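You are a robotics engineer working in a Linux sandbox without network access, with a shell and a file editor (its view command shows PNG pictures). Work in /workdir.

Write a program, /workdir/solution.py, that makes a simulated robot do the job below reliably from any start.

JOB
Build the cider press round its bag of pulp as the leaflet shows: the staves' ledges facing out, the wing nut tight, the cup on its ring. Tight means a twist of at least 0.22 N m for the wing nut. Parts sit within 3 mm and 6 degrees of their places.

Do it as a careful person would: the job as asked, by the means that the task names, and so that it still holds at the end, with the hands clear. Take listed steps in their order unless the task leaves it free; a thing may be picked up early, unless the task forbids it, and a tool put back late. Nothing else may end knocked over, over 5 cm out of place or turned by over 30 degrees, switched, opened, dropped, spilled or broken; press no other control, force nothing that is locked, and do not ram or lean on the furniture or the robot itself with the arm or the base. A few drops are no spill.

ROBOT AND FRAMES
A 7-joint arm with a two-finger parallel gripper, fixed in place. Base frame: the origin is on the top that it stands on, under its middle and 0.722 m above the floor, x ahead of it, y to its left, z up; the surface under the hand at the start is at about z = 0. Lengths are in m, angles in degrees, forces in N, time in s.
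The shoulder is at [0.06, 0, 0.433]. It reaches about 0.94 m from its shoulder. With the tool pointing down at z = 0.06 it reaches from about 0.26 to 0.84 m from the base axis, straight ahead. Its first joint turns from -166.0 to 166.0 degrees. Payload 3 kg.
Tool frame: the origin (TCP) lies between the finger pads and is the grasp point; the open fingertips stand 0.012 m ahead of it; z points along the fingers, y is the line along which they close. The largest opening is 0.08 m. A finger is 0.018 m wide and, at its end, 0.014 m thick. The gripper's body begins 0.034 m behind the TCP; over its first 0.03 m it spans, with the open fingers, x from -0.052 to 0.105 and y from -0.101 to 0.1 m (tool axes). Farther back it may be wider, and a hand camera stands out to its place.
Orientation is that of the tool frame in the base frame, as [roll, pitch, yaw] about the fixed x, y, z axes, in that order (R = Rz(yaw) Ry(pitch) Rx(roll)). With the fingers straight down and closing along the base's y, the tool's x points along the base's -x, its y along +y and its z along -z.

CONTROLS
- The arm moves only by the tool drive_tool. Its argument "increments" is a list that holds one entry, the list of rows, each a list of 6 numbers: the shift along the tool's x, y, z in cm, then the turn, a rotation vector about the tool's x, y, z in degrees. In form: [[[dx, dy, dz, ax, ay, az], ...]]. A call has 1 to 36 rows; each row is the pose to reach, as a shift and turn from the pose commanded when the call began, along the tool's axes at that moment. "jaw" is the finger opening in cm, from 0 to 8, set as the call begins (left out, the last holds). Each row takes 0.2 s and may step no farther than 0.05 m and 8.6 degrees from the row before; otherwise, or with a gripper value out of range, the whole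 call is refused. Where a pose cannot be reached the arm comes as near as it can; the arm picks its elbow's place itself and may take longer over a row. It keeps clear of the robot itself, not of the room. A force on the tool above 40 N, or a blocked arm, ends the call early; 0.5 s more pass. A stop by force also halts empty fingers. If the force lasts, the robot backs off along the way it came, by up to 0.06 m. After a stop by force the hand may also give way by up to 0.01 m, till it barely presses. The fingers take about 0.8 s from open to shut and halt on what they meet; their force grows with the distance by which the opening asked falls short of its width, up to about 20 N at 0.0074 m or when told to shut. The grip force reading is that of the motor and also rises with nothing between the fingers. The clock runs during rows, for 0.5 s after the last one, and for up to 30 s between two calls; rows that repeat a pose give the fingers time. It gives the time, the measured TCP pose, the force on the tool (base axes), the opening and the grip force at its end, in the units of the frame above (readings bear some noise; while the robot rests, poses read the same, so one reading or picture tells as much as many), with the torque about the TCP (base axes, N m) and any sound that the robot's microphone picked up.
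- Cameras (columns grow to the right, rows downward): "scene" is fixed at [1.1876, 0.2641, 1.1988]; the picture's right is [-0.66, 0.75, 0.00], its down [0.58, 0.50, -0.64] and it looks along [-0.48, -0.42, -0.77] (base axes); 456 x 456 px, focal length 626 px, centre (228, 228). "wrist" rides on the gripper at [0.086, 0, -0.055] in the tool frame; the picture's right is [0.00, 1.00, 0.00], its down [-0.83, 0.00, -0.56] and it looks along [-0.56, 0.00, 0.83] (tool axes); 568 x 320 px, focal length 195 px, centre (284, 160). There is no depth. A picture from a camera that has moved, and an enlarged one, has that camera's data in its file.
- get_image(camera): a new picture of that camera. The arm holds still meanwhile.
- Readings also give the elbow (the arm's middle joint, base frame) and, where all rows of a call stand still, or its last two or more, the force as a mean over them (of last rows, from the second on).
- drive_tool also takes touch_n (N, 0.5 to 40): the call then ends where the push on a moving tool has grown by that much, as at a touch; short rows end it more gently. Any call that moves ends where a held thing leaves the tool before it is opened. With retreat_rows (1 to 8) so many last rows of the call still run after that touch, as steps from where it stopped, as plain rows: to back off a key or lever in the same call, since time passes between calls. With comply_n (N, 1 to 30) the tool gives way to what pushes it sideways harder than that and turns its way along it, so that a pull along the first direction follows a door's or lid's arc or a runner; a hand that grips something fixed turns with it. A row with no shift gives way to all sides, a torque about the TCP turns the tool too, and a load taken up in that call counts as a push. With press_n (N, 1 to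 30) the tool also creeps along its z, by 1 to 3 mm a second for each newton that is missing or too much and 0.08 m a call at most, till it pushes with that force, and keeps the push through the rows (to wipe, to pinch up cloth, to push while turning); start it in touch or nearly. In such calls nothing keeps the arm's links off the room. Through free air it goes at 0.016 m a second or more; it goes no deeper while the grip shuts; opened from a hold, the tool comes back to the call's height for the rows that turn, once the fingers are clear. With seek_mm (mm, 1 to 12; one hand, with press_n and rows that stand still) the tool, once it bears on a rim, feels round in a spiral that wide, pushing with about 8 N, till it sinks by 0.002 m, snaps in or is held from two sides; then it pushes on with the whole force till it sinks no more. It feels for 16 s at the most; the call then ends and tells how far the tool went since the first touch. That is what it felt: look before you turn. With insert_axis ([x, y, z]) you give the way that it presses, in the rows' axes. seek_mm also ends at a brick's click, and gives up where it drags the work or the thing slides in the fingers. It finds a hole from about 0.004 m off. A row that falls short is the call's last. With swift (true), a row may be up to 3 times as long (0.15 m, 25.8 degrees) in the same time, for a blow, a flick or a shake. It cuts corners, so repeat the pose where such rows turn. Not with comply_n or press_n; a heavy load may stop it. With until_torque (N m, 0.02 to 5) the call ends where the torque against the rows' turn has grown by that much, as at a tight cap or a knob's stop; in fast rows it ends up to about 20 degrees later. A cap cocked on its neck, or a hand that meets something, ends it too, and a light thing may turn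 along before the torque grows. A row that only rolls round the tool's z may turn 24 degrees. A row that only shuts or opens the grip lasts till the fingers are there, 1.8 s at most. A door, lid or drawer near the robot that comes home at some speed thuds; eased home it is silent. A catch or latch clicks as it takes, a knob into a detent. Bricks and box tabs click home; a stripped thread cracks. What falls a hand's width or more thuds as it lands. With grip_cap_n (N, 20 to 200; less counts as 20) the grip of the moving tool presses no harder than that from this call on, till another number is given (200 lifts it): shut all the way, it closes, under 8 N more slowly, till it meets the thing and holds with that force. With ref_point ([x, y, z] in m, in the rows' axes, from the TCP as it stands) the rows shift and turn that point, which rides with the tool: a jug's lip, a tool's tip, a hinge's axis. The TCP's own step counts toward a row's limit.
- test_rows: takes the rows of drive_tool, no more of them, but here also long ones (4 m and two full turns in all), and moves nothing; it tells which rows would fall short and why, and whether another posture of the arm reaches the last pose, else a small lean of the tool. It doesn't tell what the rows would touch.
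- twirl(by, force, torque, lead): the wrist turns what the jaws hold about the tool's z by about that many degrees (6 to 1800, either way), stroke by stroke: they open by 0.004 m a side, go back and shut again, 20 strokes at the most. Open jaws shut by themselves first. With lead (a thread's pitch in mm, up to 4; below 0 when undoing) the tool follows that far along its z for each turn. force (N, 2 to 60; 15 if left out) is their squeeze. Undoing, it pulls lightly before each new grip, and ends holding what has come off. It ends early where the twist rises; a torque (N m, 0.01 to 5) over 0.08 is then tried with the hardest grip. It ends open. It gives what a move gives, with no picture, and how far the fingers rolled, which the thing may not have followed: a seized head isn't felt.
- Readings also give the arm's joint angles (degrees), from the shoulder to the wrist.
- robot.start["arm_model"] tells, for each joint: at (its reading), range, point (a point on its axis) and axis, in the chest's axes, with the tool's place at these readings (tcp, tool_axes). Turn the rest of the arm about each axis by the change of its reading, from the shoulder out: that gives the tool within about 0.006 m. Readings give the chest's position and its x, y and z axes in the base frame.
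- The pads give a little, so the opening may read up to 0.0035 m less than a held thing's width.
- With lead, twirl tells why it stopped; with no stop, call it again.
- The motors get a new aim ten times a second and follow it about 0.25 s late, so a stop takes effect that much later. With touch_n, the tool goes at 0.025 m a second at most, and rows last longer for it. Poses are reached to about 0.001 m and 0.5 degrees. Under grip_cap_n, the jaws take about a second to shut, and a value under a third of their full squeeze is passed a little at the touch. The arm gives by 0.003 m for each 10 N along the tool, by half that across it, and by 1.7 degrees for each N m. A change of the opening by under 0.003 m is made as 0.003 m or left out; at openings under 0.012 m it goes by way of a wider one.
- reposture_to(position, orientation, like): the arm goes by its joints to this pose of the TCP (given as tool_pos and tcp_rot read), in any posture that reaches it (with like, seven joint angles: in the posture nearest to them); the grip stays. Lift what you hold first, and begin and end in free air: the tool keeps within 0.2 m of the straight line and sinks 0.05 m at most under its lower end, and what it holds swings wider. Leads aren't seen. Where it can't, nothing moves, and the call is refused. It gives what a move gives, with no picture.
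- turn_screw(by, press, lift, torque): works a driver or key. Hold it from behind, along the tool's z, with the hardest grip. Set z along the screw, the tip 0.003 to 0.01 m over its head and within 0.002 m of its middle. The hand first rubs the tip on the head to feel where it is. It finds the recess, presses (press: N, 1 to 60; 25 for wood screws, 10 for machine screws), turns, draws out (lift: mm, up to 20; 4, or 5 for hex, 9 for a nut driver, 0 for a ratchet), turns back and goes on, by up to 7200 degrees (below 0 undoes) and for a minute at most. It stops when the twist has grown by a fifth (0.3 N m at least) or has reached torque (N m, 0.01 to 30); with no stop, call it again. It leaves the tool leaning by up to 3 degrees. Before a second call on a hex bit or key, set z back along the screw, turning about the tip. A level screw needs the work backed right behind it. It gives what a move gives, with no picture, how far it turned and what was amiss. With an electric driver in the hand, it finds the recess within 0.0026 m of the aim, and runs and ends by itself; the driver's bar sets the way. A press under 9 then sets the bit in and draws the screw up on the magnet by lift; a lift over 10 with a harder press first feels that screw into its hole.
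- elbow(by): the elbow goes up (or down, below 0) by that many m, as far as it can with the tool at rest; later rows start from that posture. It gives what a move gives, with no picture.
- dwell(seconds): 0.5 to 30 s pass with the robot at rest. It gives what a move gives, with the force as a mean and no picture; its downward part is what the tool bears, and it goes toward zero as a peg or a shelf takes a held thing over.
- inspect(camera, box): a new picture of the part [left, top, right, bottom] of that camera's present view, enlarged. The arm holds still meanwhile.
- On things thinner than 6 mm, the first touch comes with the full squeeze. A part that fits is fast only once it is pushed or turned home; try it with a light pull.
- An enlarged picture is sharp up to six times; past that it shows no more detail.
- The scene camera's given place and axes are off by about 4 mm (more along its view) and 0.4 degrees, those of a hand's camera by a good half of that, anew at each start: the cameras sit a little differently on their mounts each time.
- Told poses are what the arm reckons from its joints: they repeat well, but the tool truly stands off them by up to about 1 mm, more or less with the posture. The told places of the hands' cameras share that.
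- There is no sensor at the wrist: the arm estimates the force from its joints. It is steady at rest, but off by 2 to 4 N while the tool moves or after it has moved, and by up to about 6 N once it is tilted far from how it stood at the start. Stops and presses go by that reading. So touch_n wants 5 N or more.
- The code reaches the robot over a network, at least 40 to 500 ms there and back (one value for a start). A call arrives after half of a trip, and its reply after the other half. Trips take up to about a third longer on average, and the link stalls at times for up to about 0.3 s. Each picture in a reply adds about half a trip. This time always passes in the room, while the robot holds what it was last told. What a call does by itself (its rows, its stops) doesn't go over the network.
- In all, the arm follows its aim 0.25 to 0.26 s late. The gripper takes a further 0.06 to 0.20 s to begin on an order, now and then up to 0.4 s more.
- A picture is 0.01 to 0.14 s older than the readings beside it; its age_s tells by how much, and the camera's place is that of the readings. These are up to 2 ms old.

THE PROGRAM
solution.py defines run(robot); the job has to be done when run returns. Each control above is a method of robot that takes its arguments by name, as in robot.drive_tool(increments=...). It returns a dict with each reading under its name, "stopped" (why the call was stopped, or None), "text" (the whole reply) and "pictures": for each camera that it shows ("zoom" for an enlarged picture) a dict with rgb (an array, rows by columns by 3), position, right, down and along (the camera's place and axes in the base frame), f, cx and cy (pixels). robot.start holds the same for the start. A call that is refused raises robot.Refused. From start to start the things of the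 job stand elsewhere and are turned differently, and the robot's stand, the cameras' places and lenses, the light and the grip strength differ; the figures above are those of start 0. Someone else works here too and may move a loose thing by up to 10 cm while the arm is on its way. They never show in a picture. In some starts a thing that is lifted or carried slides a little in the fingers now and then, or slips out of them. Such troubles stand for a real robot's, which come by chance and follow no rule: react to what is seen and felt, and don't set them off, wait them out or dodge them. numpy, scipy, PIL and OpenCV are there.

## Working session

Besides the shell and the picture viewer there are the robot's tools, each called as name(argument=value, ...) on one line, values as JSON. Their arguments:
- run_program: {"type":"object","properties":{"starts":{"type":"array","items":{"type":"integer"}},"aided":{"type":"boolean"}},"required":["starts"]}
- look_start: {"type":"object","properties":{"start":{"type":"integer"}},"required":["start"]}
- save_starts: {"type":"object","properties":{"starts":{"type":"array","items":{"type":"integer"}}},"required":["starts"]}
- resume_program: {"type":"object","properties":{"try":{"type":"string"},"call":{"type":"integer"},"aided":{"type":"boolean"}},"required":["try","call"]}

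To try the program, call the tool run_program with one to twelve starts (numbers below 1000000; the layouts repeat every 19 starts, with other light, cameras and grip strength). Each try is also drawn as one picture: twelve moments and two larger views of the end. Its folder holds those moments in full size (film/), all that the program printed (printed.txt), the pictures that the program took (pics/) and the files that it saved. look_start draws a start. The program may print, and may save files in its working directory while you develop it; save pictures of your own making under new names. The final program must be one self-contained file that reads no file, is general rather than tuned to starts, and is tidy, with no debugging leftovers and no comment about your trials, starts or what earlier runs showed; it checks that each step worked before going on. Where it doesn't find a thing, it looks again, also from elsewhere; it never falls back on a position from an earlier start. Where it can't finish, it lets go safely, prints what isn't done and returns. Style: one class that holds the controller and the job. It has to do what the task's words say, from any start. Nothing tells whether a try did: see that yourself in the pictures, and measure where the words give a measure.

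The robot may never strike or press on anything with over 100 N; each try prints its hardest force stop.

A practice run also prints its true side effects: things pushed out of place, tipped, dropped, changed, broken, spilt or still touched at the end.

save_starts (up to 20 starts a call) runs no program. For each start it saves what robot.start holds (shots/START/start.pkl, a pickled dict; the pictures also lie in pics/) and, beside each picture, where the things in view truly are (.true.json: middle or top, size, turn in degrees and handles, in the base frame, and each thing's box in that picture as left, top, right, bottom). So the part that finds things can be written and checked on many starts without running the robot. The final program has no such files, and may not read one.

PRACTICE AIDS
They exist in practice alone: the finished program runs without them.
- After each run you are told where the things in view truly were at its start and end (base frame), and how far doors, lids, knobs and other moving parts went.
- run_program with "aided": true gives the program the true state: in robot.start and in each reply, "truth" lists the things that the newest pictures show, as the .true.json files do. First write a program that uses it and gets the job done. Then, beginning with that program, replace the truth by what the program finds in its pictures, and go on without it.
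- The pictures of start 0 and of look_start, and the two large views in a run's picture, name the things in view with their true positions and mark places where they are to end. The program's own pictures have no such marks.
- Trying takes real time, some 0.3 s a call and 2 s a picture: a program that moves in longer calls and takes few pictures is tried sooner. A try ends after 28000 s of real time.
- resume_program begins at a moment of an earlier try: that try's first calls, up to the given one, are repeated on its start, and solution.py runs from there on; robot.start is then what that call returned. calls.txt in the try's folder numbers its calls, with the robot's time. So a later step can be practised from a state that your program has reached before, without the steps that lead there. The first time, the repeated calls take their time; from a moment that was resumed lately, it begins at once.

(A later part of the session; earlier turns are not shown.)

run_program(starts=[2,3,4,5,6,7,8,9,10,11,12,13], aided=true)

```text
start 2: the program ran to its end; ended at 56 s after 40 calls; force stops 0; side effects: none; picture: runs/009_start2/film.png
truly, at the start (base frame, m): press stand middle [0.152, 0.377, 0.118], turned 159.0 degrees; stave middle [0.137, 0.699, 0.062], turned -136.0 degrees; stave middle [0.331, 0.771, 0.062], turned 49.0 degrees; stave middle [0.268, 0.782, 0.062], turned 2.0 degrees; stave middle [0.201, 0.775, 0.062], turned 0.0 degrees; stave middle [0.201, 0.648, 0.062], turned -74.0 degrees; stave middle [0.39, 0.529, 0.062], turned -136.0 degrees; stave middle [0.391, 0.426, 0.062], turned 139.0 degrees; stave middle [0.375, 0.473, 0.062], turned 90.0 degrees; hoop middle [0.348, 0.647, 0.017], turned -90.0 degrees; half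 plate middle [0.188, 0.206, 0.023], turned -102.0 degrees; half plate middle [0.195, 0.082, 0.023], turned -90.0 degrees; packing block middle [0.355, 0.353, 0.019], turned 77.0 degrees; packing block middle [0.392, 0.156, 0.019], turned 70.0 degrees; iron disc middle [0.294, -0.092, 0.015], turned 28.0 degrees; enamel cup middle [0.307, 0.184, 0.027], turned -108.0 degrees
truly, at the end (base frame, m): press stand middle [0.152, 0.377, 0.118], turned 159.0 degrees; stave middle [0.137, 0.699, 0.062], turned -136.0 degrees; stave middle [0.331, 0.771, 0.062], turned 49.0 degrees; stave middle [0.268, 0.782, 0.062], turned 2.0 degrees; stave middle [0.201, 0.775, 0.062], turned 0.0 degrees; stave middle [0.201, 0.648, 0.062], turned -74.0 degrees; stave middle [0.39, 0.529, 0.062], turned -136.0 degrees; stave middle [0.391, 0.426, 0.062], turned 139.0 degrees; stave middle [0.375, 0.473, 0.062], turned 90.0 degrees; hoop middle [0.348, 0.647, 0.017], turned -90.0 degrees; half plate middle [0.188, 0.206, 0.023], turned -102.0 degrees; half plate middle [0.195, 0.082, 0.023], turned -90.0 degrees; packing block middle [0.355, 0.353, 0.019], turned 77.0 degrees; packing block middle [0.392, 0.156, 0.019], turned 70.0 degrees; iron disc middle [0.294, -0.092, 0.015], turned 28.0 degrees; enamel cup middle [0.307, 0.184, 0.027], turned -108.0 degrees
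15 15 39.2698438167572 43.6
4 50.72009634971619 55.3

start 3: the program ran to its end; ended at 50 s after 46 calls; force stops 0; side effects: none; picture: runs/009_start3/film.png
truly, at the start (base frame, m): press stand middle [0.376, 0.208, 0.117], turned 145.0 degrees; stave middle [0.712, 0.418, 0.062], turned -50.0 degrees; stave middle [0.637, 0.179, 0.062], turned 83.0 degrees; stave middle [0.585, 0.059, 0.062], turned 49.0 degrees; stave middle [0.64, 0.039, 0.062], turned 38.0 degrees; stave middle [0.841, 0.412, 0.062], turned -3.0 degrees; stave middle [0.807, 0.457, 0.062], turned -65.0 degrees; stave middle [0.585, 0.486, 0.016], turned -147.0 degrees; stave middle [0.563, 0.14, 0.062], turned 16.0 degrees; hoop middle [0.812, 0.228, 0.017], turned -62.0 degrees; half plate middle [0.329, 0.033, 0.023], turned -135.0 degrees; half plate middle [0.517, -0.018, 0.023], turned 55.0 degrees; packing block middle [0.383, -0.043, 0.019], turned -135.0 degrees; packing block middle [0.394, -0.158, 0.019], turned 47.0 degrees; iron disc middle [0.191, -0.194, 0.015], turned 61.0 degrees; enamel cup middle [0.262, -0.065, 0.027], turned 177.0 degrees
truly, at the end (base frame, m): press stand middle [0.376, 0.208, 0.117], turned 145.0 degrees; stave middle [0.712, 0.418, 0.062], turned -50.0 degrees; stave middle [0.637, 0.179, 0.062], turned 83.0 degrees; stave middle [0.585, 0.059, 0.062], turned 49.0 degrees; stave middle [0.64, 0.039, 0.062], turned 38.0 degrees; stave middle [0.841, 0.412, 0.062], turned -3.0 degrees; stave middle [0.807, 0.457, 0.062], turned -65.0 degrees; stave middle [0.585, 0.486, 0.016], turned -147.0 degrees; stave middle [0.563, 0.14, 0.062], turned 16.0 degrees; hoop middle [0.812, 0.228, 0.017], turned -62.0 degrees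; half plate middle [0.329, 0.033, 0.023], turned -135.0 degrees; half plate middle [0.517, -0.018, 0.023], turned 55.0 degrees; packing block middle [0.383, -0.043, 0.019], turned -135.0 degrees; packing block middle [0.394, -0.158, 0.019], turned 47.0 degrees; iron disc middle [0.191, -0.194, 0.015], turned 61.0 degrees; enamel cup middle [0.262, -0.065, 0.027], turned 177.0 degrees
18 18 36.58377814292908 40.5
4 46.11131429672241 50.1

start 4: the program ran to its end; ended at 47 s after 41 calls; force stops 0; side effects: none; picture: runs/009_start4/film.png
truly, at the start (base frame, m): press stand middle [0.472, 0.158, 0.12], turned 104.0 degrees; stave middle [0.732, 0.325, 0.062], turned -96.0 degrees; stave middle [0.73, 0.502, 0.062], turned -27.0 degrees; stave middle [0.642, 0.244, 0.062], turned -120.0 degrees; stave middle [0.664, 0.07, 0.062], turned 81.0 degrees; stave middle [0.572, 0.484, 0.007], turned 19.0 degrees; stave middle [0.769, 0.376, 0.062], turned 121.0 degrees; stave middle [0.691, 0.491, 0.062], turned -21.0 degrees; stave middle [0.677, 0.336, 0.062], turned -130.0 degrees; hoop middle [0.815, 0.196, 0.017], turned 172.0 degrees; half plate middle [0.324, 0.028, 0.023], turned -134.0 degrees; half plate middle [0.267, -0.03, 0.023], turned -134.0 degrees; packing block middle [0.376, -0.236, 0.019], turned 42.0 degrees; packing block middle [0.47, -0.108, 0.019], turned -128.0 degrees; iron disc middle [0.171, -0.192, 0.015], turned 50.0 degrees; enamel cup middle [0.264, -0.123, 0.027], turned -134.0 degrees
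truly, at the end (base frame, m): press stand middle [0.472, 0.158, 0.12], turned 104.0 degrees; stave middle [0.732, 0.325, 0.062], turned -96.0 degrees; stave middle [0.73, 0.502, 0.062], turned -27.0 degrees; stave middle [0.642, 0.244, 0.062], turned -120.0 degrees; stave middle [0.664, 0.07, 0.062], turned 81.0 degrees; stave middle [0.572, 0.484, 0.007], turned 19.0 degrees; stave middle [0.769, 0.376, 0.062], turned 121.0 degrees; stave middle [0.691, 0.491, 0.062], turned -21.0 degrees; stave middle [0.677, 0.336, 0.062], turned -130.0 degrees; hoop middle [0.815, 0.196, 0.017], turned 172.0 degrees; half plate middle [0.324, 0.028, 0.023], turned -134.0 degrees; half plate middle [0.267, -0.03, 0.023], turned -134.0 degrees; packing block middle [0.376, -0.236, 0.019], turned 42.0 degrees; packing block middle [0.47, -0.108, 0.019], turned -128.0 degrees; iron disc middle [0.171, -0.192, 0.015], turned 50.0 degrees; enamel cup middle [0.264, -0.123, 0.027], turned -134.0 degrees
16 16 35.96498250961304 35.3
4 45.719438314437866 46.3

start 5: the program ran to its end; ended at 46 s after 45 calls; force stops 0; side effects: none; picture: runs/009_start5/film.png
truly, at the start (base frame, m): press stand middle [0.393, -0.304, 0.12], turned 180.0 degrees; stave middle [0.862, -0.275, 0.062], turned -173.0 degrees; stave middle [0.84, -0.225, 0.062], turned -105.0 degrees; stave middle [0.498, -0.068, 0.007], turned -13.0 degrees; stave middle [0.55, -0.268, 0.062], turned 109.0 degrees; stave middle [0.74, -0.163, 0.062], turned -74.0 degrees; stave middle [0.841, -0.313, 0.062], turned 47.0 degrees; stave middle [0.569, -0.094, 0.011], turned -44.0 degrees; stave middle [0.397, -0.166, 0.062], turned -17.0 degrees; hoop middle [0.643, -0.407, 0.017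], turned 166.0 degrees; half plate middle [0.268, -0.134, 0.023], turned -180.0 degrees; half plate middle [0.144, -0.248, 0.023], turned 102.0 degrees; packing block middle [0.065, -0.343, 0.019], turned -89.0 degrees; packing block middle [0.126, -0.425, 0.019], turned 177.0 degrees; iron disc middle [-0.065, -0.236, 0.015], turned -169.0 degrees; enamel cup middle [0.011, -0.242, 0.027], turned 7.0 degrees
truly, at the end (base frame, m): press stand middle [0.393, -0.304, 0.12], turned 180.0 degrees; stave middle [0.862, -0.275, 0.062], turned -173.0 degrees; stave middle [0.84, -0.225, 0.062], turned -105.0 degrees; stave middle [0.498, -0.068, 0.007], turned -13.0 degrees; stave middle [0.55, -0.268, 0.062], turned 109.0 degrees; stave middle [0.74, -0.163, 0.062], turned -74.0 degrees; stave middle [0.841, -0.313, 0.062], turned 47.0 degrees; stave middle [0.569, -0.094, 0.011], turned -44.0 degrees; stave middle [0.397, -0.166, 0.062], turned -17.0 degrees; hoop middle [0.643, -0.407, 0.017], turned 166.0 degrees; half plate middle [0.268, -0.134, 0.023], turned -180.0 degrees; half plate middle [0.144, -0.248, 0.023], turned 102.0 degrees; packing block middle [0.065, -0.343, 0.019], turned -89.0 degrees; packing block middle [0.126, -0.425, 0.019], turned 177.0 degrees; iron disc middle [-0.065, -0.236, 0.015], turned -169.0 degrees; enamel cup middle [0.011, -0.242, 0.027], turned 7.0 degrees
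18 18 38.21519327163696 37.3
4 46.41066241264343 46.2

start 6: the program ran to its end; ended at 47 s after 39 calls; force stops 0; side effects: none; picture: runs/009_start6/film.png
truly, at the start (base frame, m): press stand middle [0.3, 0.395, 0.12], turned -91.0 degrees; stave middle [0.302, 0.827, 0.062], turned -75.0 degrees; stave middle [0.147, 0.577, 0.062], turned -9.0 degrees; stave middle [0.143, 0.413, 0.062], turned -104.0 degrees; stave middle [0.181, 0.556, 0.062], turned 90.0 degrees; stave middle [0.075, 0.525, 0.016], turned -55.0 degrees; stave middle [0.303, 0.713, 0.062], turned -108.0 degrees; stave middle [0.4, 0.555, 0.062], turned -39.0 degrees; stave middle [0.175, 0.499, 0.062], turned 7.0 degrees; hoop middle [0.45, 0.708, 0.017], turned -117.0 degrees; half plate middle [0.14, 0.255, 0.023], turned -107.0 degrees; half plate middle [0.207, 0.122, 0.023], turned -91.0 degrees; packing block middle [0.392, 0.153, 0.019], turned -91.0 degrees; packing block middle [0.328, 0.134, 0.019], turned 129.0 degrees; iron disc middle [0.186, 0.033, 0.015], turned -91.0 degrees; enamel cup middle [0.145, 0.33, 0.027], turned -177.0 degrees
truly, at the end (base frame, m): press stand middle [0.3, 0.395, 0.12], turned -91.0 degrees; stave middle [0.302, 0.827, 0.062], turned -75.0 degrees; stave middle [0.147, 0.577, 0.062], turned -9.0 degrees; stave middle [0.143, 0.413, 0.062], turned -104.0 degrees; stave middle [0.181, 0.556, 0.062], turned 90.0 degrees; stave middle [0.075, 0.525, 0.016], turned -55.0 degrees; stave middle [0.303, 0.713, 0.062], turned -108.0 degrees; stave middle [0.4, 0.555, 0.062], turned -39.0 degrees; stave middle [0.175, 0.499, 0.062], turned 7.0 degrees; hoop middle [0.45, 0.708, 0.017], turned -117.0 degrees;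 half plate middle [0.14, 0.255, 0.023], turned -107.0 degrees; half plate middle [0.207, 0.122, 0.023], turned -91.0 degrees; packing block middle [0.392, 0.153, 0.019], turned -91.0 degrees; packing block middle [0.328, 0.134, 0.019], turned 129.0 degrees; iron disc middle [0.186, 0.033, 0.015], turned -91.0 degrees; enamel cup middle [0.145, 0.33, 0.027], turned -177.0 degrees
15 15 34.37172293663025 36.2
4 44.073259115219116 46.1

start 7: the program ran to its end; ended at 62 s after 46 calls; force stops 0; side effects: none; picture: runs/009_start7/film.png
truly, at the start (base frame, m): press stand middle [0.349, 0.124, 0.119], turned -153.0 degrees; stave middle [0.744, 0.32, 0.062], turned -99.0 degrees; stave middle [0.509, 0.303, 0.062], turned 143.0 degrees; stave middle [0.49, 0.04, 0.062], turned 36.0 degrees; stave middle [0.537, 0.458, 0.007], turned -149.0 degrees; stave middle [0.698, 0.364, 0.062], turned -131.0 degrees; stave middle [0.529, 0.014, 0.062], turned -32.0 degrees; stave middle [0.673, 0.257, 0.062], turned -56.0 degrees; stave middle [0.523, 0.075, 0.062], turned 97.0 degrees; hoop middle [0.76, 0.129, 0.017], turned 5.0 degrees; half plate middle [0.24, -0.058, 0.023], turned -135.0 degrees; half plate middle [0.182, -0.115, 0.023], turned -135.0 degrees; packing block middle [0.417, -0.101, 0.019], turned 3.0 degrees; packing block middle [0.331, -0.222, 0.019], turned -30.0 degrees; iron disc middle [0.105, -0.164, 0.015], turned -135.0 degrees; enamel cup middle [0.156, -0.25, 0.027], turned -34.0 degrees
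truly, at the end (base frame, m): press stand middle [0.349, 0.124, 0.119], turned -153.0 degrees; stave middle [0.744, 0.32, 0.062], turned -99.0 degrees; stave middle [0.509, 0.303, 0.062], turned 143.0 degrees; stave middle [0.49, 0.04, 0.062], turned 36.0 degrees; stave middle [0.537, 0.458, 0.007], turned -149.0 degrees; stave middle [0.698, 0.364, 0.062], turned -131.0 degrees; stave middle [0.529, 0.014, 0.062], turned -32.0 degrees; stave middle [0.673, 0.257, 0.062], turned -56.0 degrees; stave middle [0.523, 0.075, 0.062], turned 97.0 degrees; hoop middle [0.76, 0.129, 0.017], turned 5.0 degrees; half plate middle [0.24, -0.058, 0.023], turned -135.0 degrees; half plate middle [0.182, -0.115, 0.023], turned -135.0 degrees; packing block middle [0.417, -0.101, 0.019], turned 3.0 degrees; packing block middle [0.331, -0.222, 0.019], turned -30.0 degrees; iron disc middle [0.105, -0.164, 0.015], turned -135.0 degrees; enamel cup middle [0.156, -0.25, 0.027], turned -34.0 degrees
18 18 45.36047029495239 49.2
4 56.50700879096985 60.9

start 8: the program ran to its end; ended at 43 s after 39 calls; force stops 0; side effects: none; picture: runs/009_start8/film.png
truly, at the start (base frame, m): press stand middle [0.299, 0.347, 0.12], turned -90.0 degrees; stave middle [0.136, 0.78, 0.062], turned -128.0 degrees; stave middle [0.141, 0.672, 0.062], turned -163.0 degrees; stave middle [0.204, 0.812, 0.062], turned 122.0 degrees; stave middle [0.33, 0.568, 0.062], turned -164.0 degrees; stave middle [0.418, 0.543, 0.062], turned 41.0 degrees; stave middle [0.073, 0.464, 0.016], turned -26.0 degrees; stave middle [0.455, 0.426, 0.062], turned -40.0 degrees; stave middle [0.459, 0.619, 0.062], turned -8.0 degrees; hoop middle [0.351, 0.743, 0.017], turned 79.0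 degrees; half plate middle [0.12, 0.294, 0.021], turned 89.0 degrees; half plate middle [0.209, 0.074, 0.023], turned -90.0 degrees; packing block middle [0.152, 0.377, 0.019], turned -110.0 degrees; packing block middle [0.389, 0.098, 0.019], turned -105.0 degrees; iron disc middle [0.266, -0.004, 0.015], turned 12.0 degrees; enamel cup middle [0.251, -0.104, 0.027], turned -12.0 degrees
truly, at the end (base frame, m): press stand middle [0.299, 0.347, 0.12], turned -90.0 degrees; stave middle [0.136, 0.78, 0.062], turned -128.0 degrees; stave middle [0.141, 0.672, 0.062], turned -163.0 degrees; stave middle [0.204, 0.812, 0.062], turned 122.0 degrees; stave middle [0.33, 0.568, 0.062], turned -164.0 degrees; stave middle [0.418, 0.543, 0.062], turned 41.0 degrees; stave middle [0.073, 0.464, 0.016], turned -26.0 degrees; stave middle [0.455, 0.426, 0.062], turned -40.0 degrees; stave middle [0.459, 0.619, 0.062], turned -8.0 degrees; hoop middle [0.351, 0.743, 0.017], turned 79.0 degrees; half plate middle [0.12, 0.294, 0.021], turned 89.0 degrees; half plate middle [0.209, 0.074, 0.023], turned -90.0 degrees; packing block middle [0.152, 0.377, 0.019], turned -110.0 degrees; packing block middle [0.389, 0.098, 0.019], turned -105.0 degrees; iron disc middle [0.266, -0.004, 0.015], turned 12.0 degrees; enamel cup middle [0.251, -0.104, 0.027], turned -12.0 degrees
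15 15 31.879361152648926 32.8
4 41.63178086280823 42.8

start 9: the program ran to its end; ended at 70 s after 52 calls; force stops 0; side effects: none; picture: runs/009_start9/film.png
truly, at the start (base frame, m): press stand middle [0.375, -0.047, 0.12], turned -134.0 degrees; stave middle [0.356, 0.263, 0.016], turned -50.0 degrees; stave middle [0.415, 0.136, 0.062], turned 51.0 degrees; stave middle [0.742, 0.371, 0.007], turned -66.0 degrees; stave middle [0.532, 0.008, 0.062], turned -51.0 degrees; stave middle [0.597, 0.376, 0.062], turned -38.0 degrees; stave middle [0.464, 0.266, 0.062], turned -121.0 degrees; stave middle [0.483, 0.4, 0.007], turned 3.0 degrees; stave middle [0.373, 0.17, 0.062], turned 100.0 degrees; hoop middle [0.697, 0.121, 0.017], turned 22.0 degrees; half plate middle [0.31, 0.129, 0.023], turned 14.0 degrees; half plate middle [0.121, -0.183, 0.023], turned -134.0 degrees; packing block middle [0.381, -0.227, 0.019], turned -136.0 degrees; packing block middle [0.206, -0.009, 0.019], turned 105.0 degrees; iron disc middle [0.037, -0.364, 0.015], turned 141.0 degrees; enamel cup middle [0.092, -0.314, 0.027], turned -56.0 degrees
truly, at the end (base frame, m): press stand middle [0.375, -0.047, 0.12], turned -134.0 degrees; stave middle [0.356, 0.263, 0.016], turned -50.0 degrees; stave middle [0.415, 0.136, 0.062], turned 51.0 degrees; stave middle [0.742, 0.371, 0.007], turned -66.0 degrees; stave middle [0.532, 0.008, 0.062], turned -51.0 degrees; stave middle [0.597, 0.376, 0.062], turned -38.0 degrees; stave middle [0.464, 0.266, 0.062], turned -121.0 degrees; stave middle [0.483, 0.4, 0.007], turned 3.0 degrees; stave middle [0.373, 0.17, 0.062], turned 100.0 degrees; hoop middle [0.697, 0.121, 0.017], turned 22.0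 degrees; half plate middle [0.31, 0.129, 0.023], turned 14.0 degrees; half plate middle [0.121, -0.183, 0.023], turned -134.0 degrees; packing block middle [0.381, -0.227, 0.019], turned -136.0 degrees; packing block middle [0.206, -0.009, 0.019], turned 105.0 degrees; iron disc middle [0.037, -0.364, 0.015], turned 141.0 degrees; enamel cup middle [0.092, -0.314, 0.027], turned -56.0 degrees
21 21 50.68084526062012 57.1
4 62.57590579986572 69.8

start 10: the program ran to its end; ended at 49 s after 43 calls; force stops 0; side effects: none; picture: runs/009_start10/film.png
truly, at the start (base frame, m): press stand middle [0.301, 0.333, 0.12], turned -89.0 degrees; stave middle [0.071, 0.777, 0.007], turned 74.0 degrees; stave middle [0.252, 0.684, 0.062], turned 19.0 degrees; stave middle [0.448, 0.606, 0.062], turned -80.0 degrees; stave middle [0.213, 0.507, 0.062], turned -5.0 degrees; stave middle [0.205, 0.79, 0.062], turned 61.0 degrees; stave middle [0.169, 0.435, 0.062], turned -49.0 degrees; stave middle [0.081, 0.346, 0.007], turned 119.0 degrees; stave middle [0.159, 0.236, 0.062], turned 163.0 degrees; hoop middle [0.357, 0.626, 0.017], turned -89.0 degrees; half plate middle [0.213, 0.14, 0.023], turned -89.0 degrees; half plate middle [0.214, 0.058, 0.023], turned -89.0 degrees; packing block middle [0.145, 0.327, 0.019], turned 25.0 degrees; iron disc middle [0.195, -0.031, 0.015], turned -89.0 degrees; enamel cup middle [0.372, 0.068, 0.027], turned 93.0 degrees; wing nut middle [0.359, -0.09, 0.022], turned 105.0 degrees
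truly, at the end (base frame, m): press stand middle [0.301, 0.333, 0.12], turned -89.0 degrees; stave middle [0.071, 0.777, 0.007], turned 74.0 degrees; stave middle [0.252, 0.684, 0.062], turned 19.0 degrees; stave middle [0.448, 0.606, 0.062], turned -80.0 degrees; stave middle [0.213, 0.507, 0.062], turned -5.0 degrees; stave middle [0.205, 0.79, 0.062], turned 61.0 degrees; stave middle [0.169, 0.435, 0.062], turned -49.0 degrees; stave middle [0.081, 0.346, 0.007], turned 119.0 degrees; stave middle [0.159, 0.236, 0.062], turned 163.0 degrees; hoop middle [0.357, 0.626, 0.017], turned -89.0 degrees; half plate middle [0.213, 0.14, 0.023], turned -89.0 degrees; half plate middle [0.214, 0.058, 0.023], turned -89.0 degrees; packing block middle [0.424, 0.267, 0.019], turned -102.0 degrees; packing block middle [0.145, 0.327, 0.019], turned 25.0 degrees; enamel cup middle [0.372, 0.068, 0.027], turned 93.0 degrees; wing nut middle [0.359, -0.09, 0.022], turned 105.0 degrees
17 17 39.9579918384552 39.4
4 48.09340739250183 48.4

start 11: the program crashed; ended at 8 s after 7 calls; force stops 0; side effects: none; picture: runs/009_start11/film.png
truly, at the start (base frame, m): press stand middle [0.504, 0.085, 0.12], turned -136.0 degrees; stave middle [0.572, 0.367, 0.062], turned -58.0 degrees; stave middle [0.617, 0.327, 0.062], turned -130.0 degrees; stave middle [0.684, 0.235, 0.062], turned -38.0 degrees; stave middle [0.713, 0.304, 0.062], turned 49.0 degrees; stave middle [0.851, 0.309, 0.062], turned -169.0 degrees; stave middle [0.458, 0.242, 0.062], turned 29.0 degrees; stave middle [0.554, 0.453, 0.007], turned -152.0 degrees; stave middle [0.757, 0.451, 0.062], turned -22.0 degrees; hoop middle [0.775, 0.159, 0.017], turned 53.0 degrees; half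 plate middle [0.304, 0.017, 0.023], turned -136.0 degrees; half plate middle [0.244, -0.04, 0.023], turned -136.0 degrees; packing block middle [0.645, 0.039, 0.019], turned 56.0 degrees; packing block middle [0.279, -0.29, 0.019], turned -152.0 degrees; iron disc middle [0.139, -0.175, 0.015], turned 57.0 degrees; enamel cup middle [0.298, 0.133, 0.024], turned 101.0 degrees
truly, at the end (base frame, m): press stand middle [0.504, 0.085, 0.12], turned -136.0 degrees; stave middle [0.572, 0.367, 0.062], turned -58.0 degrees; stave middle [0.617, 0.327, 0.062], turned -130.0 degrees; stave middle [0.684, 0.235, 0.062], turned -38.0 degrees; stave middle [0.713, 0.304, 0.062], turned 49.0 degrees; stave middle [0.851, 0.309, 0.062], turned -169.0 degrees; stave middle [0.458, 0.242, 0.062], turned 29.0 degrees; stave middle [0.554, 0.453, 0.007], turned -152.0 degrees; stave middle [0.757, 0.451, 0.062], turned -22.0 degrees; hoop middle [0.775, 0.159, 0.017], turned 53.0 degrees; half plate middle [0.304, 0.017, 0.023], turned -136.0 degrees; half plate middle [0.244, -0.04, 0.023], turned -136.0 degrees; packing block middle [0.645, 0.039, 0.019], turned 56.0 degrees; packing block middle [0.279, -0.29, 0.019], turned -152.0 degrees; iron disc middle [0.139, -0.175, 0.015], turned 57.0 degrees; enamel cup middle [0.298, 0.133, 0.024], turned 101.0 degrees
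~~~~~^^^^^^^^^^^^^^^^^^^^^^^^^^^^^^^^^^^^^^^^^^^^^^^^^^^^^^^^^^^^^^
                                      like=joints.tolist()))
                                      ^^^^^^^^^^^^^^^^^^^^^
           ~~~~~~~~~~~~^^
Refused: it found no way there; nothing moved

During handling of the above exception, another exception occurred:

Traceback (most recent call last):
  File "/tmp/_cat.py", line 558, in swing_to
    self.note(self.robot.reposture_to(position=target[:3, 3].tolist(), orientation=angles.tolist(),
              ~~~~~~~~~~~~~~~~~~~~~~~^^^^^^^^^^^^^^^^^^^^^^^^^^^^^^^^^^^^^^^^^^^^^^^^^^^^^^^^^^^^^^
Refused: it found no way there; nothing moved

The above exception was the direct cause of the following exception:

Traceback (most recent call last):
  File "solution.py", line 9, in run
    spots=c.survey_spots(); V=c.survey(spots); print(len(spots),len(V),time.time()-t,c.reply['time'])
                              ~~~~~~~~^^^^^^^
  File "/tmp/_cat.py", line 730, in survey
    if self.face(spot, [spot + 0.45 * Z + a * outward for a in aside], -6 * np.abs(aside)):
       ~~~~~~~~~^^^^^^^^^^^^^^^^^^^^^^^^^^^^^^^^^^^^^^^^^^^^^^^^^^^^^^^^^^^^^^^^^^^^^^^^^^
  File "/tmp/_cat.py", line 705, in face
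    self.travel(joints)
    ~~~~~~~~~~~^^^^^^^^
  File "/tmp/_cat.py", line 552, in travel
    self.swing_to(posture)
    ~~~~~~~~~~~~~^^^^^^^^^
  File "/tmp/_cat.py", line 565, in swing_to
    self.swing_to(joints, splits - 1)
    ~~~~~~~~~~~~~^^^^^^^^^^^^^^^^^^^^
  File "/tmp/_cat.py", line 565, in swing_to
    self.swing_to(joints, splits - 1)
    ~~~~~~~~~~~~~^^^^^^^^^^^^^^^^^^^^
  File "/tmp/_cat.py", line 563, in swing_to
    raise RuntimeError(f"the arm refused a posture: {refusal}") from refusal
RuntimeError: the arm refused a posture: it found no way there; nothing moved

start 12: the program ran to its end; ended at 61 s after 48 calls; force stops 0; side effects: none; picture: runs/009_start12/film.png
truly, at the start (base frame, m): press stand middle [0.307, 0.265, 0.12], turned -90.0 degrees; stave middle [0.171, 0.611, 0.062], turned 22.0 degrees; stave middle [0.144, 0.462, 0.062], turned 139.0 degrees; stave middle [0.343, 0.433, 0.062], turned 146.0 degrees; stave middle [0.129, 0.26, 0.053], turned -105.0 degrees; stave middle [0.344, 0.496, 0.062], turned -145.0 degrees; stave middle [0.394, 0.438, 0.062], turned -70.0 degrees; stave middle [0.182, 0.377, 0.062], turned -100.0 degrees; stave middle [0.157, 0.298, 0.062], turned -179.0 degrees; hoop middle [0.38, 0.637, 0.017], turned 102.0 degrees; half plate middle [0.218, 0.073, 0.023], turned -90.0 degrees; half plate middle [0.27, -0.19, 0.023], turned -27.0 degrees; packing block middle [0.331, 0.083, 0.019], turned -108.0 degrees; packing block middle [0.169, 0.181, 0.019], turned -128.0 degrees; iron disc middle [0.402, 0.023, 0.015], turned 106.0 degrees; enamel cup middle [0.248, -0.079, 0.027], turned -99.0 degrees
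truly, at the end (base frame, m): press stand middle [0.307, 0.265, 0.12], turned -90.0 degrees; stave middle [0.171, 0.611, 0.062], turned 22.0 degrees; stave middle [0.144, 0.462, 0.062], turned 139.0 degrees; stave middle [0.343, 0.433, 0.062], turned 146.0 degrees; stave middle [0.129, 0.26, 0.053], turned -105.0 degrees; stave middle [0.344, 0.496, 0.062], turned -145.0 degrees; stave middle [0.394, 0.438, 0.062], turned -70.0 degrees; stave middle [0.182, 0.377, 0.062], turned -100.0 degrees; stave middle [0.157, 0.298, 0.062], turned -179.0 degrees; hoop middle [0.38, 0.637, 0.017], turned 102.0 degrees; half plate middle [0.218, 0.073, 0.023], turned -90.0 degrees; half plate middle [0.27, -0.19, 0.023], turned -27.0 degrees; packing block middle [0.331, 0.083, 0.019], turned -108.0 degrees; packing block middle [0.169, 0.181, 0.019], turned -128.0 degrees; iron disc middle [0.402, 0.023, 0.015], turned 106.0 degrees; enamel cup middle [0.248, -0.079, 0.027], turned -99.0 degrees
19 19 43.263330936431885 48.3
4 54.13749170303345 60.5

start 13: the program ran to its end; ended at 52 s after 42 calls; force stops 0; side effects: none; picture: runs/009_start13/film.png
truly, at the start (base frame, m): press stand middle [0.324, 0.294, 0.12], turned -1.0 degrees; stave middle [0.184, 0.434, 0.062], turned 101.0 degrees; stave middle [0.151, 0.703, 0.062], turned 179.0 degrees; stave middle [0.22, 0.632, 0.062], turned 64.0 degrees; stave middle [0.357, 0.533, 0.062], turned -84.0 degrees; stave middle [0.141, 0.651, 0.062], turned -10.0 degrees; stave middle [0.377, 0.593, 0.062], turned -111.0 degrees; stave middle [0.438, 0.428, 0.062], turned 111.0 degrees; stave middle [0.152, 0.799, 0.062], turned 37.0 degrees; hoop middle [0.363, 0.745, 0.017], turned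 75.0 degrees; half plate middle [0.216, 0.143, 0.023], turned -90.0 degrees; half plate middle [0.302, -0.116, 0.023], turned 0.0 degrees; packing block middle [0.398, -0.073, 0.019], turned 149.0 degrees; packing block middle [0.161, 0.279, 0.019], turned -87.0 degrees; iron disc middle [0.197, -0.027, 0.015], turned -90.0 degrees; enamel cup middle [0.286, 0.005, 0.027], turned 47.0 degrees
truly, at the end (base frame, m): press stand middle [0.324, 0.294, 0.12], turned -1.0 degrees; stave middle [0.184, 0.434, 0.062], turned 101.0 degrees; stave middle [0.151, 0.703, 0.062], turned 179.0 degrees; stave middle [0.22, 0.632, 0.062], turned 64.0 degrees; stave middle [0.357, 0.533, 0.062], turned -84.0 degrees; stave middle [0.141, 0.651, 0.062], turned -10.0 degrees; stave middle [0.377, 0.593, 0.062], turned -111.0 degrees; stave middle [0.438, 0.428, 0.062], turned 111.0 degrees; stave middle [0.152, 0.799, 0.062], turned 37.0 degrees; hoop middle [0.363, 0.745, 0.017], turned 75.0 degrees; half plate middle [0.216, 0.143, 0.023], turned -90.0 degrees; half plate middle [0.302, -0.116, 0.023], turned 0.0 degrees; packing block middle [0.398, -0.073, 0.019], turned 149.0 degrees; packing block middle [0.161, 0.279, 0.019], turned -87.0 degrees; iron disc middle [0.197, -0.027, 0.015], turned -90.0 degrees; enamel cup middle [0.286, 0.005, 0.027], turned 47.0 degrees
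16 16 37.588706731796265 39.5
4 48.72320199012756 51.9
```

```bash
cd /workdir && grep refused runs/009_start*/printed.txt | grep -v "raise\|Refused\|Runtime" | cut -c1-260; cat runs/009_start11/calls.txt | cut -c1-300; python3 -c "
import pickle
st=pickle.load(open('shots/11/start.pkl','rb')); print(st['arm_model']['range'])"
```

```text
runs/009_start11/printed.txt:refused [ 37.2 -25.9  13.6 139.2   1.   39.6  14.3] [101.5878 -14.8145  25.2064 169.      27.9575  69.0644   3.1048] it found no way there; nothing moved
runs/009_start11/printed.txt:refused [ 69.  -20.5  20.  154.1  14.6  54.3   8.7] [101.5878 -14.8145  25.2064 169.      27.9575  69.0644   3.1048] it found no way there; nothing moved
runs/009_start11/printed.txt:refused [ 83.7 -17.7  24.3 161.5  21.6  61.8   5.7] [101.5878 -14.8145  25.2064 169.      27.9575  69.0644   3.1048] it found no way there; nothing moved
1 1.0 s drive_tool
2 3.8 s reposture_to
3 5.9 s reposture_to
4 7.4 s reposture_to
[[-164.0, 164.0], [-99.0, 99.0], [-164.0, 164.0], [6.0, 174.0], [-164.0, 164.0], [-33.0, 179.0], [-209.0, 119.0]]
```

```bash
cd /workdir && python3 - <<'E'
p='/workdir/dev/p6_control.py'
s=open(p).read()
s=s.replace("""+ (joints[..., 2] / 110) ** 2 + (joints[..., 4] / 200) ** 2)""","""+ (np.maximum(joints[..., 3] - 152, 0) / 8) ** 2 + (joints[..., 2] / 110) ** 2 + (joints[..., 4] / 200) ** 2)""")
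s=s.replace("""                self.travel(joints)
                return True
""","""                try:
                    self.travel(joints)
                    return True
                except RuntimeError:
                    pass
""")
open(p,'w').write(s)
E
```

```text
(no output)
```

run_program(starts=[11,14,15,16,17,18], aided=true)

```text
start 11: the program ran to its end; ended at 68 s after 60 calls; force stops 0; side effects: none; picture: runs/010_start11/film.png
truly, at the start (base frame, m): press stand middle [0.504, 0.085, 0.12], turned -136.0 degrees; stave middle [0.572, 0.367, 0.062], turned -58.0 degrees; stave middle [0.617, 0.327, 0.062], turned -130.0 degrees; stave middle [0.684, 0.235, 0.062], turned -38.0 degrees; stave middle [0.713, 0.304, 0.062], turned 49.0 degrees; stave middle [0.851, 0.309, 0.062], turned -169.0 degrees; stave middle [0.458, 0.242, 0.062], turned 29.0 degrees; stave middle [0.554, 0.453, 0.007], turned -152.0 degrees; stave middle [0.757, 0.451, 0.062], turned -22.0 degrees; hoop middle [0.775, 0.159, 0.017], turned 53.0 degrees; half plate middle [0.304, 0.017, 0.023], turned -136.0 degrees; half plate middle [0.244, -0.04, 0.023], turned -136.0 degrees; packing block middle [0.645, 0.039, 0.019], turned 56.0 degrees; packing block middle [0.279, -0.29, 0.019], turned -152.0 degrees; iron disc middle [0.139, -0.175, 0.015], turned 57.0 degrees; enamel cup middle [0.298, 0.133, 0.024], turned 101.0 degrees
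truly, at the end (base frame, m): press stand middle [0.504, 0.085, 0.12], turned -136.0 degrees; stave middle [0.572, 0.367, 0.062], turned -58.0 degrees; stave middle [0.617, 0.327, 0.062], turned -130.0 degrees; stave middle [0.684, 0.235, 0.062], turned -38.0 degrees; stave middle [0.713, 0.304, 0.062], turned 49.0 degrees; stave middle [0.851, 0.309, 0.062], turned -169.0 degrees; stave middle [0.458, 0.242, 0.062], turned 29.0 degrees; stave middle [0.554, 0.453, 0.007], turned -152.0 degrees; stave middle [0.757, 0.451, 0.062], turned -22.0 degrees; hoop middle [0.775, 0.159, 0.017], turned 53.0 degrees; half plate middle [0.304, 0.017, 0.023], turned -136.0 degrees; half plate middle [0.244, -0.04, 0.023], turned -136.0 degrees; packing block middle [0.645, 0.039, 0.019], turned 56.0 degrees; packing block middle [0.279, -0.29, 0.019], turned -152.0 degrees; iron disc middle [0.139, -0.175, 0.015], turned 57.0 degrees; enamel cup middle [0.298, 0.133, 0.024], turned 101.0 degrees
refused [ 60.3 -37.8  43.  169.   23.5  92.1   8.1] [ 70.5252 -28.8208  80.4561 169.      18.7671 105.7957  53.9169] it found no way there; nothing moved
refused [ 60.3 -37.8  43.  169.   23.5  92.1   8.1] [ 65.4126 -33.3104  61.728  169.      21.1336  98.9478  31.0085] it found no way there; nothing moved
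refused [ 60.3 -37.8  43.  169.   23.5  92.1   8.1] [ 62.8563 -35.5552  52.364  169.      22.3168  95.5239  19.5542] it found no way there; nothing moved
refused [ 60.3 -37.8  43.  169.   23.5  92.1   8.1] [ 62.8406 -37.5969  43.7083 162.9191  24.8478  92.202    9.2446] it found no way there; nothing moved
refused [ 60.3 -37.8  43.  169.   23.5  92.1   8.1] [ 61.5703 -37.6984  43.3541 165.9596  24.1739  92.151    8.6723] it found no way there; nothing moved
refused [ 60.7 -37.4  43.5 167.4  23.8  92.1   8.5] [ 61.5703 -37.6984  43.3541 165.9596  24.1739  92.151    8.6723] it found no way there; nothing moved
20 20 50.60184168815613 56.1
4 60.2391459941864 67.6

start 14: the program ran to its end; ended at 50 s after 43 calls; force stops 0; side effects: none; picture: runs/010_start14/film.png
truly, at the start (base frame, m): press stand middle [0.517, 0.089, 0.12], turned -134.0 degrees; stave middle [0.619, 0.295, 0.062], turned 150.0 degrees; stave middle [0.502, 0.256, 0.062], turned -168.0 degrees; stave middle [0.435, 0.331, 0.016], turned -85.0 degrees; stave middle [0.731, 0.102, 0.062], turned -117.0 degrees; stave middle [0.618, 0.222, 0.062], turned 116.0 degrees; stave middle [0.791, 0.428, 0.062], turned 69.0 degrees; stave middle [0.662, 0.025, 0.062], turned -51.0 degrees; stave middle [0.378, 0.271, 0.007], turned 36.0 degrees; hoop middle [0.828, 0.286, 0.017], turned 54.0 degrees; half plate middle [0.322, 0.117, 0.023], turned -111.0 degrees; half plate middle [0.333, -0.022, 0.023], turned -58.0 degrees; packing block middle [0.373, -0.061, 0.019], turned -134.0 degrees; packing block middle [0.411, -0.098, 0.019], turned -134.0 degrees; iron disc middle [0.342, -0.173, 0.015], turned -15.0 degrees; enamel cup middle [0.479, -0.109, 0.027], turned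 -111.0 degrees
truly, at the end (base frame, m): press stand middle [0.517, 0.089, 0.12], turned -134.0 degrees; stave middle [0.619, 0.295, 0.062], turned 150.0 degrees; stave middle [0.502, 0.256, 0.062], turned -168.0 degrees; stave middle [0.435, 0.331, 0.016], turned -85.0 degrees; stave middle [0.731, 0.102, 0.062], turned -117.0 degrees; stave middle [0.618, 0.222, 0.062], turned 116.0 degrees; stave middle [0.791, 0.428, 0.062], turned 69.0 degrees; stave middle [0.662, 0.025, 0.062], turned -51.0 degrees; stave middle [0.378, 0.271, 0.007], turned 36.0 degrees; hoop middle [0.828, 0.286, 0.017], turned 54.0 degrees; half plate middle [0.322, 0.117, 0.023], turned -111.0 degrees; half plate middle [0.333, -0.022, 0.023], turned -58.0 degrees; packing block middle [0.373, -0.061, 0.019], turned -134.0 degrees; packing block middle [0.411, -0.098, 0.019], turned -134.0 degrees; iron disc middle [0.342, -0.173, 0.015], turned -15.0 degrees; enamel cup middle [0.479, -0.109, 0.027], turned -111.0 degrees
17 17 35.39931392669678 39.1
4 44.59345102310181 49.3

start 15: the program ran to its end; ended at 51 s after 41 calls; force stops 0; side effects: none; picture: runs/010_start15/film.png
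truly, at the start (base frame, m): press stand middle [0.307, 0.345, 0.12], turned -90.0 degrees; stave middle [0.077, 0.735, 0.007], turned -104.0 degrees; stave middle [0.25, 0.807, 0.062], turned 68.0 degrees; stave middle [0.149, 0.773, 0.062], turned 136.0 degrees; stave middle [0.302, 0.543, 0.062], turned -130.0 degrees; stave middle [0.385, 0.731, 0.062], turned -172.0 degrees; stave middle [0.43, 0.474, 0.062], turned 12.0 degrees; stave middle [0.194, 0.772, 0.062], turned 58.0 degrees; stave middle [0.445, 0.399, 0.062], turned 140.0 degrees; hoop middle [0.443, 0.593, 0.017], turned 11.0 degrees; half plate middle [0.217, 0.154, 0.023], turned -90.0 degrees; half plate middle [0.272, -0.085, 0.023], turned -80.0 degrees; packing block middle [0.356, 0.154, 0.019], turned -19.0 degrees; packing block middle [0.436, 0.196, 0.019], turned -84.0 degrees; iron disc middle [0.168, 0.247, 0.015], turned -70.0 degrees; enamel cup middle [0.28, 0.003, 0.027], turned -90.0 degrees
truly, at the end (base frame, m): press stand middle [0.307, 0.345, 0.12], turned -90.0 degrees; stave middle [0.077, 0.735, 0.007], turned -104.0 degrees; stave middle [0.25, 0.807, 0.062], turned 68.0 degrees; stave middle [0.149, 0.773, 0.062], turned 136.0 degrees; stave middle [0.302, 0.543, 0.062], turned -130.0 degrees; stave middle [0.385, 0.731, 0.062], turned -172.0 degrees; stave middle [0.43, 0.474, 0.062], turned 12.0 degrees; stave middle [0.194, 0.772, 0.062], turned 58.0 degrees; stave middle [0.445, 0.399, 0.062], turned 140.0 degrees; hoop middle [0.443, 0.593, 0.017], turned 11.0 degrees; half plate middle [0.217, 0.154, 0.023], turned -90.0 degrees; half plate middle [0.272, -0.085, 0.023], turned -80.0 degrees; packing block middle [0.356, 0.154, 0.019], turned -19.0 degrees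; packing block middle [0.436, 0.196, 0.019], turned -84.0 degrees; iron disc middle [0.168, 0.247, 0.015], turned -70.0 degrees; enamel cup middle [0.28, 0.003, 0.027], turned -90.0 degrees
15 15 33.81473779678345 39.1
4 44.00213575363159 50.5

start 16: the program ran to its end; ended at 40 s after 39 calls; force stops 0; side effects: none; picture: runs/010_start16/film.png
truly, at the start (base frame, m): press stand middle [0.296, 0.34, 0.12], turned -91.0 degrees; stave middle [0.142, 0.632, 0.062], turned 146.0 degrees; stave middle [0.185, 0.809, 0.062], turned 52.0 degrees; stave middle [0.273, 0.493, 0.062], turned -116.0 degrees; stave middle [0.431, 0.426, 0.062], turned -36.0 degrees; stave middle [0.223, 0.576, 0.062], turned -58.0 degrees; stave middle [0.34, 0.77, 0.062], turned 22.0 degrees; stave middle [0.141, 0.543, 0.062], turned 32.0 degrees; stave middle [0.266, 0.778, 0.062], turned 115.0 degrees; hoop middle [0.425, 0.619, 0.017], turned -50.0 degrees; half plate middle [0.142, 0.334, 0.023], turned 7.0 degrees; half plate middle [0.226, 0.108, 0.023], turned 172.0 degrees; packing block middle [0.294, 0.132, 0.019], turned -91.0 degrees; packing block middle [0.391, 0.16, 0.019], turned 36.0 degrees; iron disc middle [0.179, -0.02, 0.015], turned -91.0 degrees; enamel cup middle [0.264, -0.119, 0.027], turned -17.0 degrees
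truly, at the end (base frame, m): press stand middle [0.296, 0.34, 0.12], turned -91.0 degrees; stave middle [0.142, 0.632, 0.062], turned 146.0 degrees; stave middle [0.185, 0.809, 0.062], turned 52.0 degrees; stave middle [0.273, 0.493, 0.062], turned -116.0 degrees; stave middle [0.431, 0.426, 0.062], turned -36.0 degrees; stave middle [0.223, 0.576, 0.062], turned -58.0 degrees; stave middle [0.34, 0.77, 0.062], turned 22.0 degrees; stave middle [0.141, 0.543, 0.062], turned 32.0 degrees; stave middle [0.266, 0.778, 0.062], turned 115.0 degrees; hoop middle [0.425, 0.619, 0.017], turned -50.0 degrees; half plate middle [0.142, 0.334, 0.023], turned 7.0 degrees; half plate middle [0.226, 0.108, 0.023], turned 172.0 degrees; packing block middle [0.294, 0.132, 0.019], turned -91.0 degrees; packing block middle [0.391, 0.16, 0.019], turned 36.0 degrees; enamel cup middle [0.264, -0.119, 0.027], turned -17.0 degrees; wing nut middle [0.375, -0.025, 0.022], turned 37.0 degrees
15 15 28.680411100387573 31.5
4 37.05413365364075 39.9

start 17: the program ran to its end; ended at 45 s after 43 calls; force stops 0; side effects: none; picture: runs/010_start17/film.png
truly, at the start (base frame, m): press stand middle [0.299, 0.347, 0.12], turned -90.0 degrees; stave middle [0.181, 0.775, 0.062], turned -155.0 degrees; stave middle [0.161, 0.699, 0.062], turned 162.0 degrees; stave middle [0.29, 0.772, 0.062], turned 180.0 degrees; stave middle [0.337, 0.516, 0.062], turned 5.0 degrees; stave middle [0.234, 0.501, 0.062], turned -33.0 degrees; stave middle [0.282, 0.808, 0.062], turned -99.0 degrees; stave middle [0.067, 0.77, 0.007], turned -99.0 degrees; stave middle [0.171, 0.368, 0.062], turned -118.0 degrees; hoop middle [0.422, 0.695, 0.017], turned -108.0 degrees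; half plate middle [0.209, 0.156, 0.023], turned -90.0 degrees; half plate middle [0.122, 0.27, 0.021], turned 128.0 degrees; packing block middle [0.301, 0.14, 0.019], turned -90.0 degrees; packing block middle [0.281, -0.017, 0.019], turned -166.0 degrees; iron disc middle [0.256, -0.104, 0.015], turned 113.0 degrees; enamel cup middle [0.406, -0.031, 0.027], turned 100.0 degrees
truly, at the end (base frame, m): press stand middle [0.299, 0.347, 0.12], turned -90.0 degrees; stave middle [0.181, 0.775, 0.062], turned -155.0 degrees; stave middle [0.161, 0.699, 0.062], turned 162.0 degrees; stave middle [0.29, 0.772, 0.062], turned 180.0 degrees; stave middle [0.337, 0.516, 0.062], turned 5.0 degrees; stave middle [0.234, 0.501, 0.062], turned -33.0 degrees; stave middle [0.282, 0.808, 0.062], turned -99.0 degrees; stave middle [0.067, 0.77, 0.007], turned -99.0 degrees; stave middle [0.171, 0.368, 0.062], turned -118.0 degrees; hoop middle [0.422, 0.695, 0.017], turned -108.0 degrees; half plate middle [0.209, 0.156, 0.023], turned -90.0 degrees; half plate middle [0.122, 0.27, 0.021], turned 128.0 degrees; packing block middle [0.301, 0.14, 0.019], turned -90.0 degrees; packing block middle [0.281, -0.017, 0.019], turned -166.0 degrees; iron disc middle [0.256, -0.104, 0.015], turned 113.0 degrees; enamel cup middle [0.406, -0.031, 0.027], turned 100.0 degrees
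17 17 34.7298800945282 36.9
4 41.49674034118652 44.5

start 18: the program ran to its end; ended at 51 s after 49 calls; force stops 0; side effects: none; picture: runs/010_start18/film.png
truly, at the start (base frame, m): press stand middle [0.453, 0.034, 0.12], turned -135.0 degrees; stave middle [0.63, 0.318, 0.062], turned -120.0 degrees; stave middle [0.368, 0.16, 0.062], turned 69.0 degrees; stave middle [0.437, 0.206, 0.062], turned -146.0 degrees; stave middle [0.252, 0.165, 0.016], turned -29.0 degrees; stave middle [0.54, 0.34, 0.062], turned -94.0 degrees; stave middle [0.699, 0.428, 0.062], turned 46.0 degrees; stave middle [0.428, 0.323, 0.016], turned -158.0 degrees; stave middle [0.66, 0.366, 0.062], turned -113.0 degrees; hoop middle [0.797, 0.293, 0.017], turned 20.0 degrees; half plate middle [0.078, -0.241, 0.023], turned -63.0 degrees; half plate middle [0.194, -0.094, 0.023], turned -135.0 degrees; packing block middle [0.281, -0.056, 0.019], turned -80.0 degrees; packing block middle [0.251, 0.051, 0.019], turned 50.0 degrees; iron disc middle [0.38, -0.172, 0.015], turned 23.0 degrees; enamel cup middle [0.19, -0.187, 0.027], turned -135.0 degrees
truly, at the end (base frame, m): press stand middle [0.453, 0.034, 0.12], turned -135.0 degrees; stave middle [0.63, 0.318, 0.062], turned -120.0 degrees; stave middle [0.368, 0.16, 0.062], turned 69.0 degrees; stave middle [0.437, 0.206, 0.062], turned -146.0 degrees; stave middle [0.252, 0.165, 0.016], turned -29.0 degrees; stave middle [0.54, 0.34, 0.062], turned -94.0 degrees; stave middle [0.699, 0.428, 0.062], turned 46.0 degrees; stave middle [0.428, 0.323, 0.016], turned -158.0 degrees; stave middle [0.66, 0.366, 0.062], turned -113.0 degrees; hoop middle [0.797, 0.293, 0.017], turned 20.0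 degrees; half plate middle [0.078, -0.241, 0.023], turned -63.0 degrees; half plate middle [0.194, -0.094, 0.023], turned -135.0 degrees; packing block middle [0.281, -0.056, 0.019], turned -80.0 degrees; packing block middle [0.251, 0.051, 0.019], turned 50.0 degrees; iron disc middle [0.38, -0.172, 0.015], turned 23.0 degrees; enamel cup middle [0.19, -0.187, 0.027], turned -135.0 degrees
20 20 38.678866386413574 40.6
4 47.41908049583435 51.1
```

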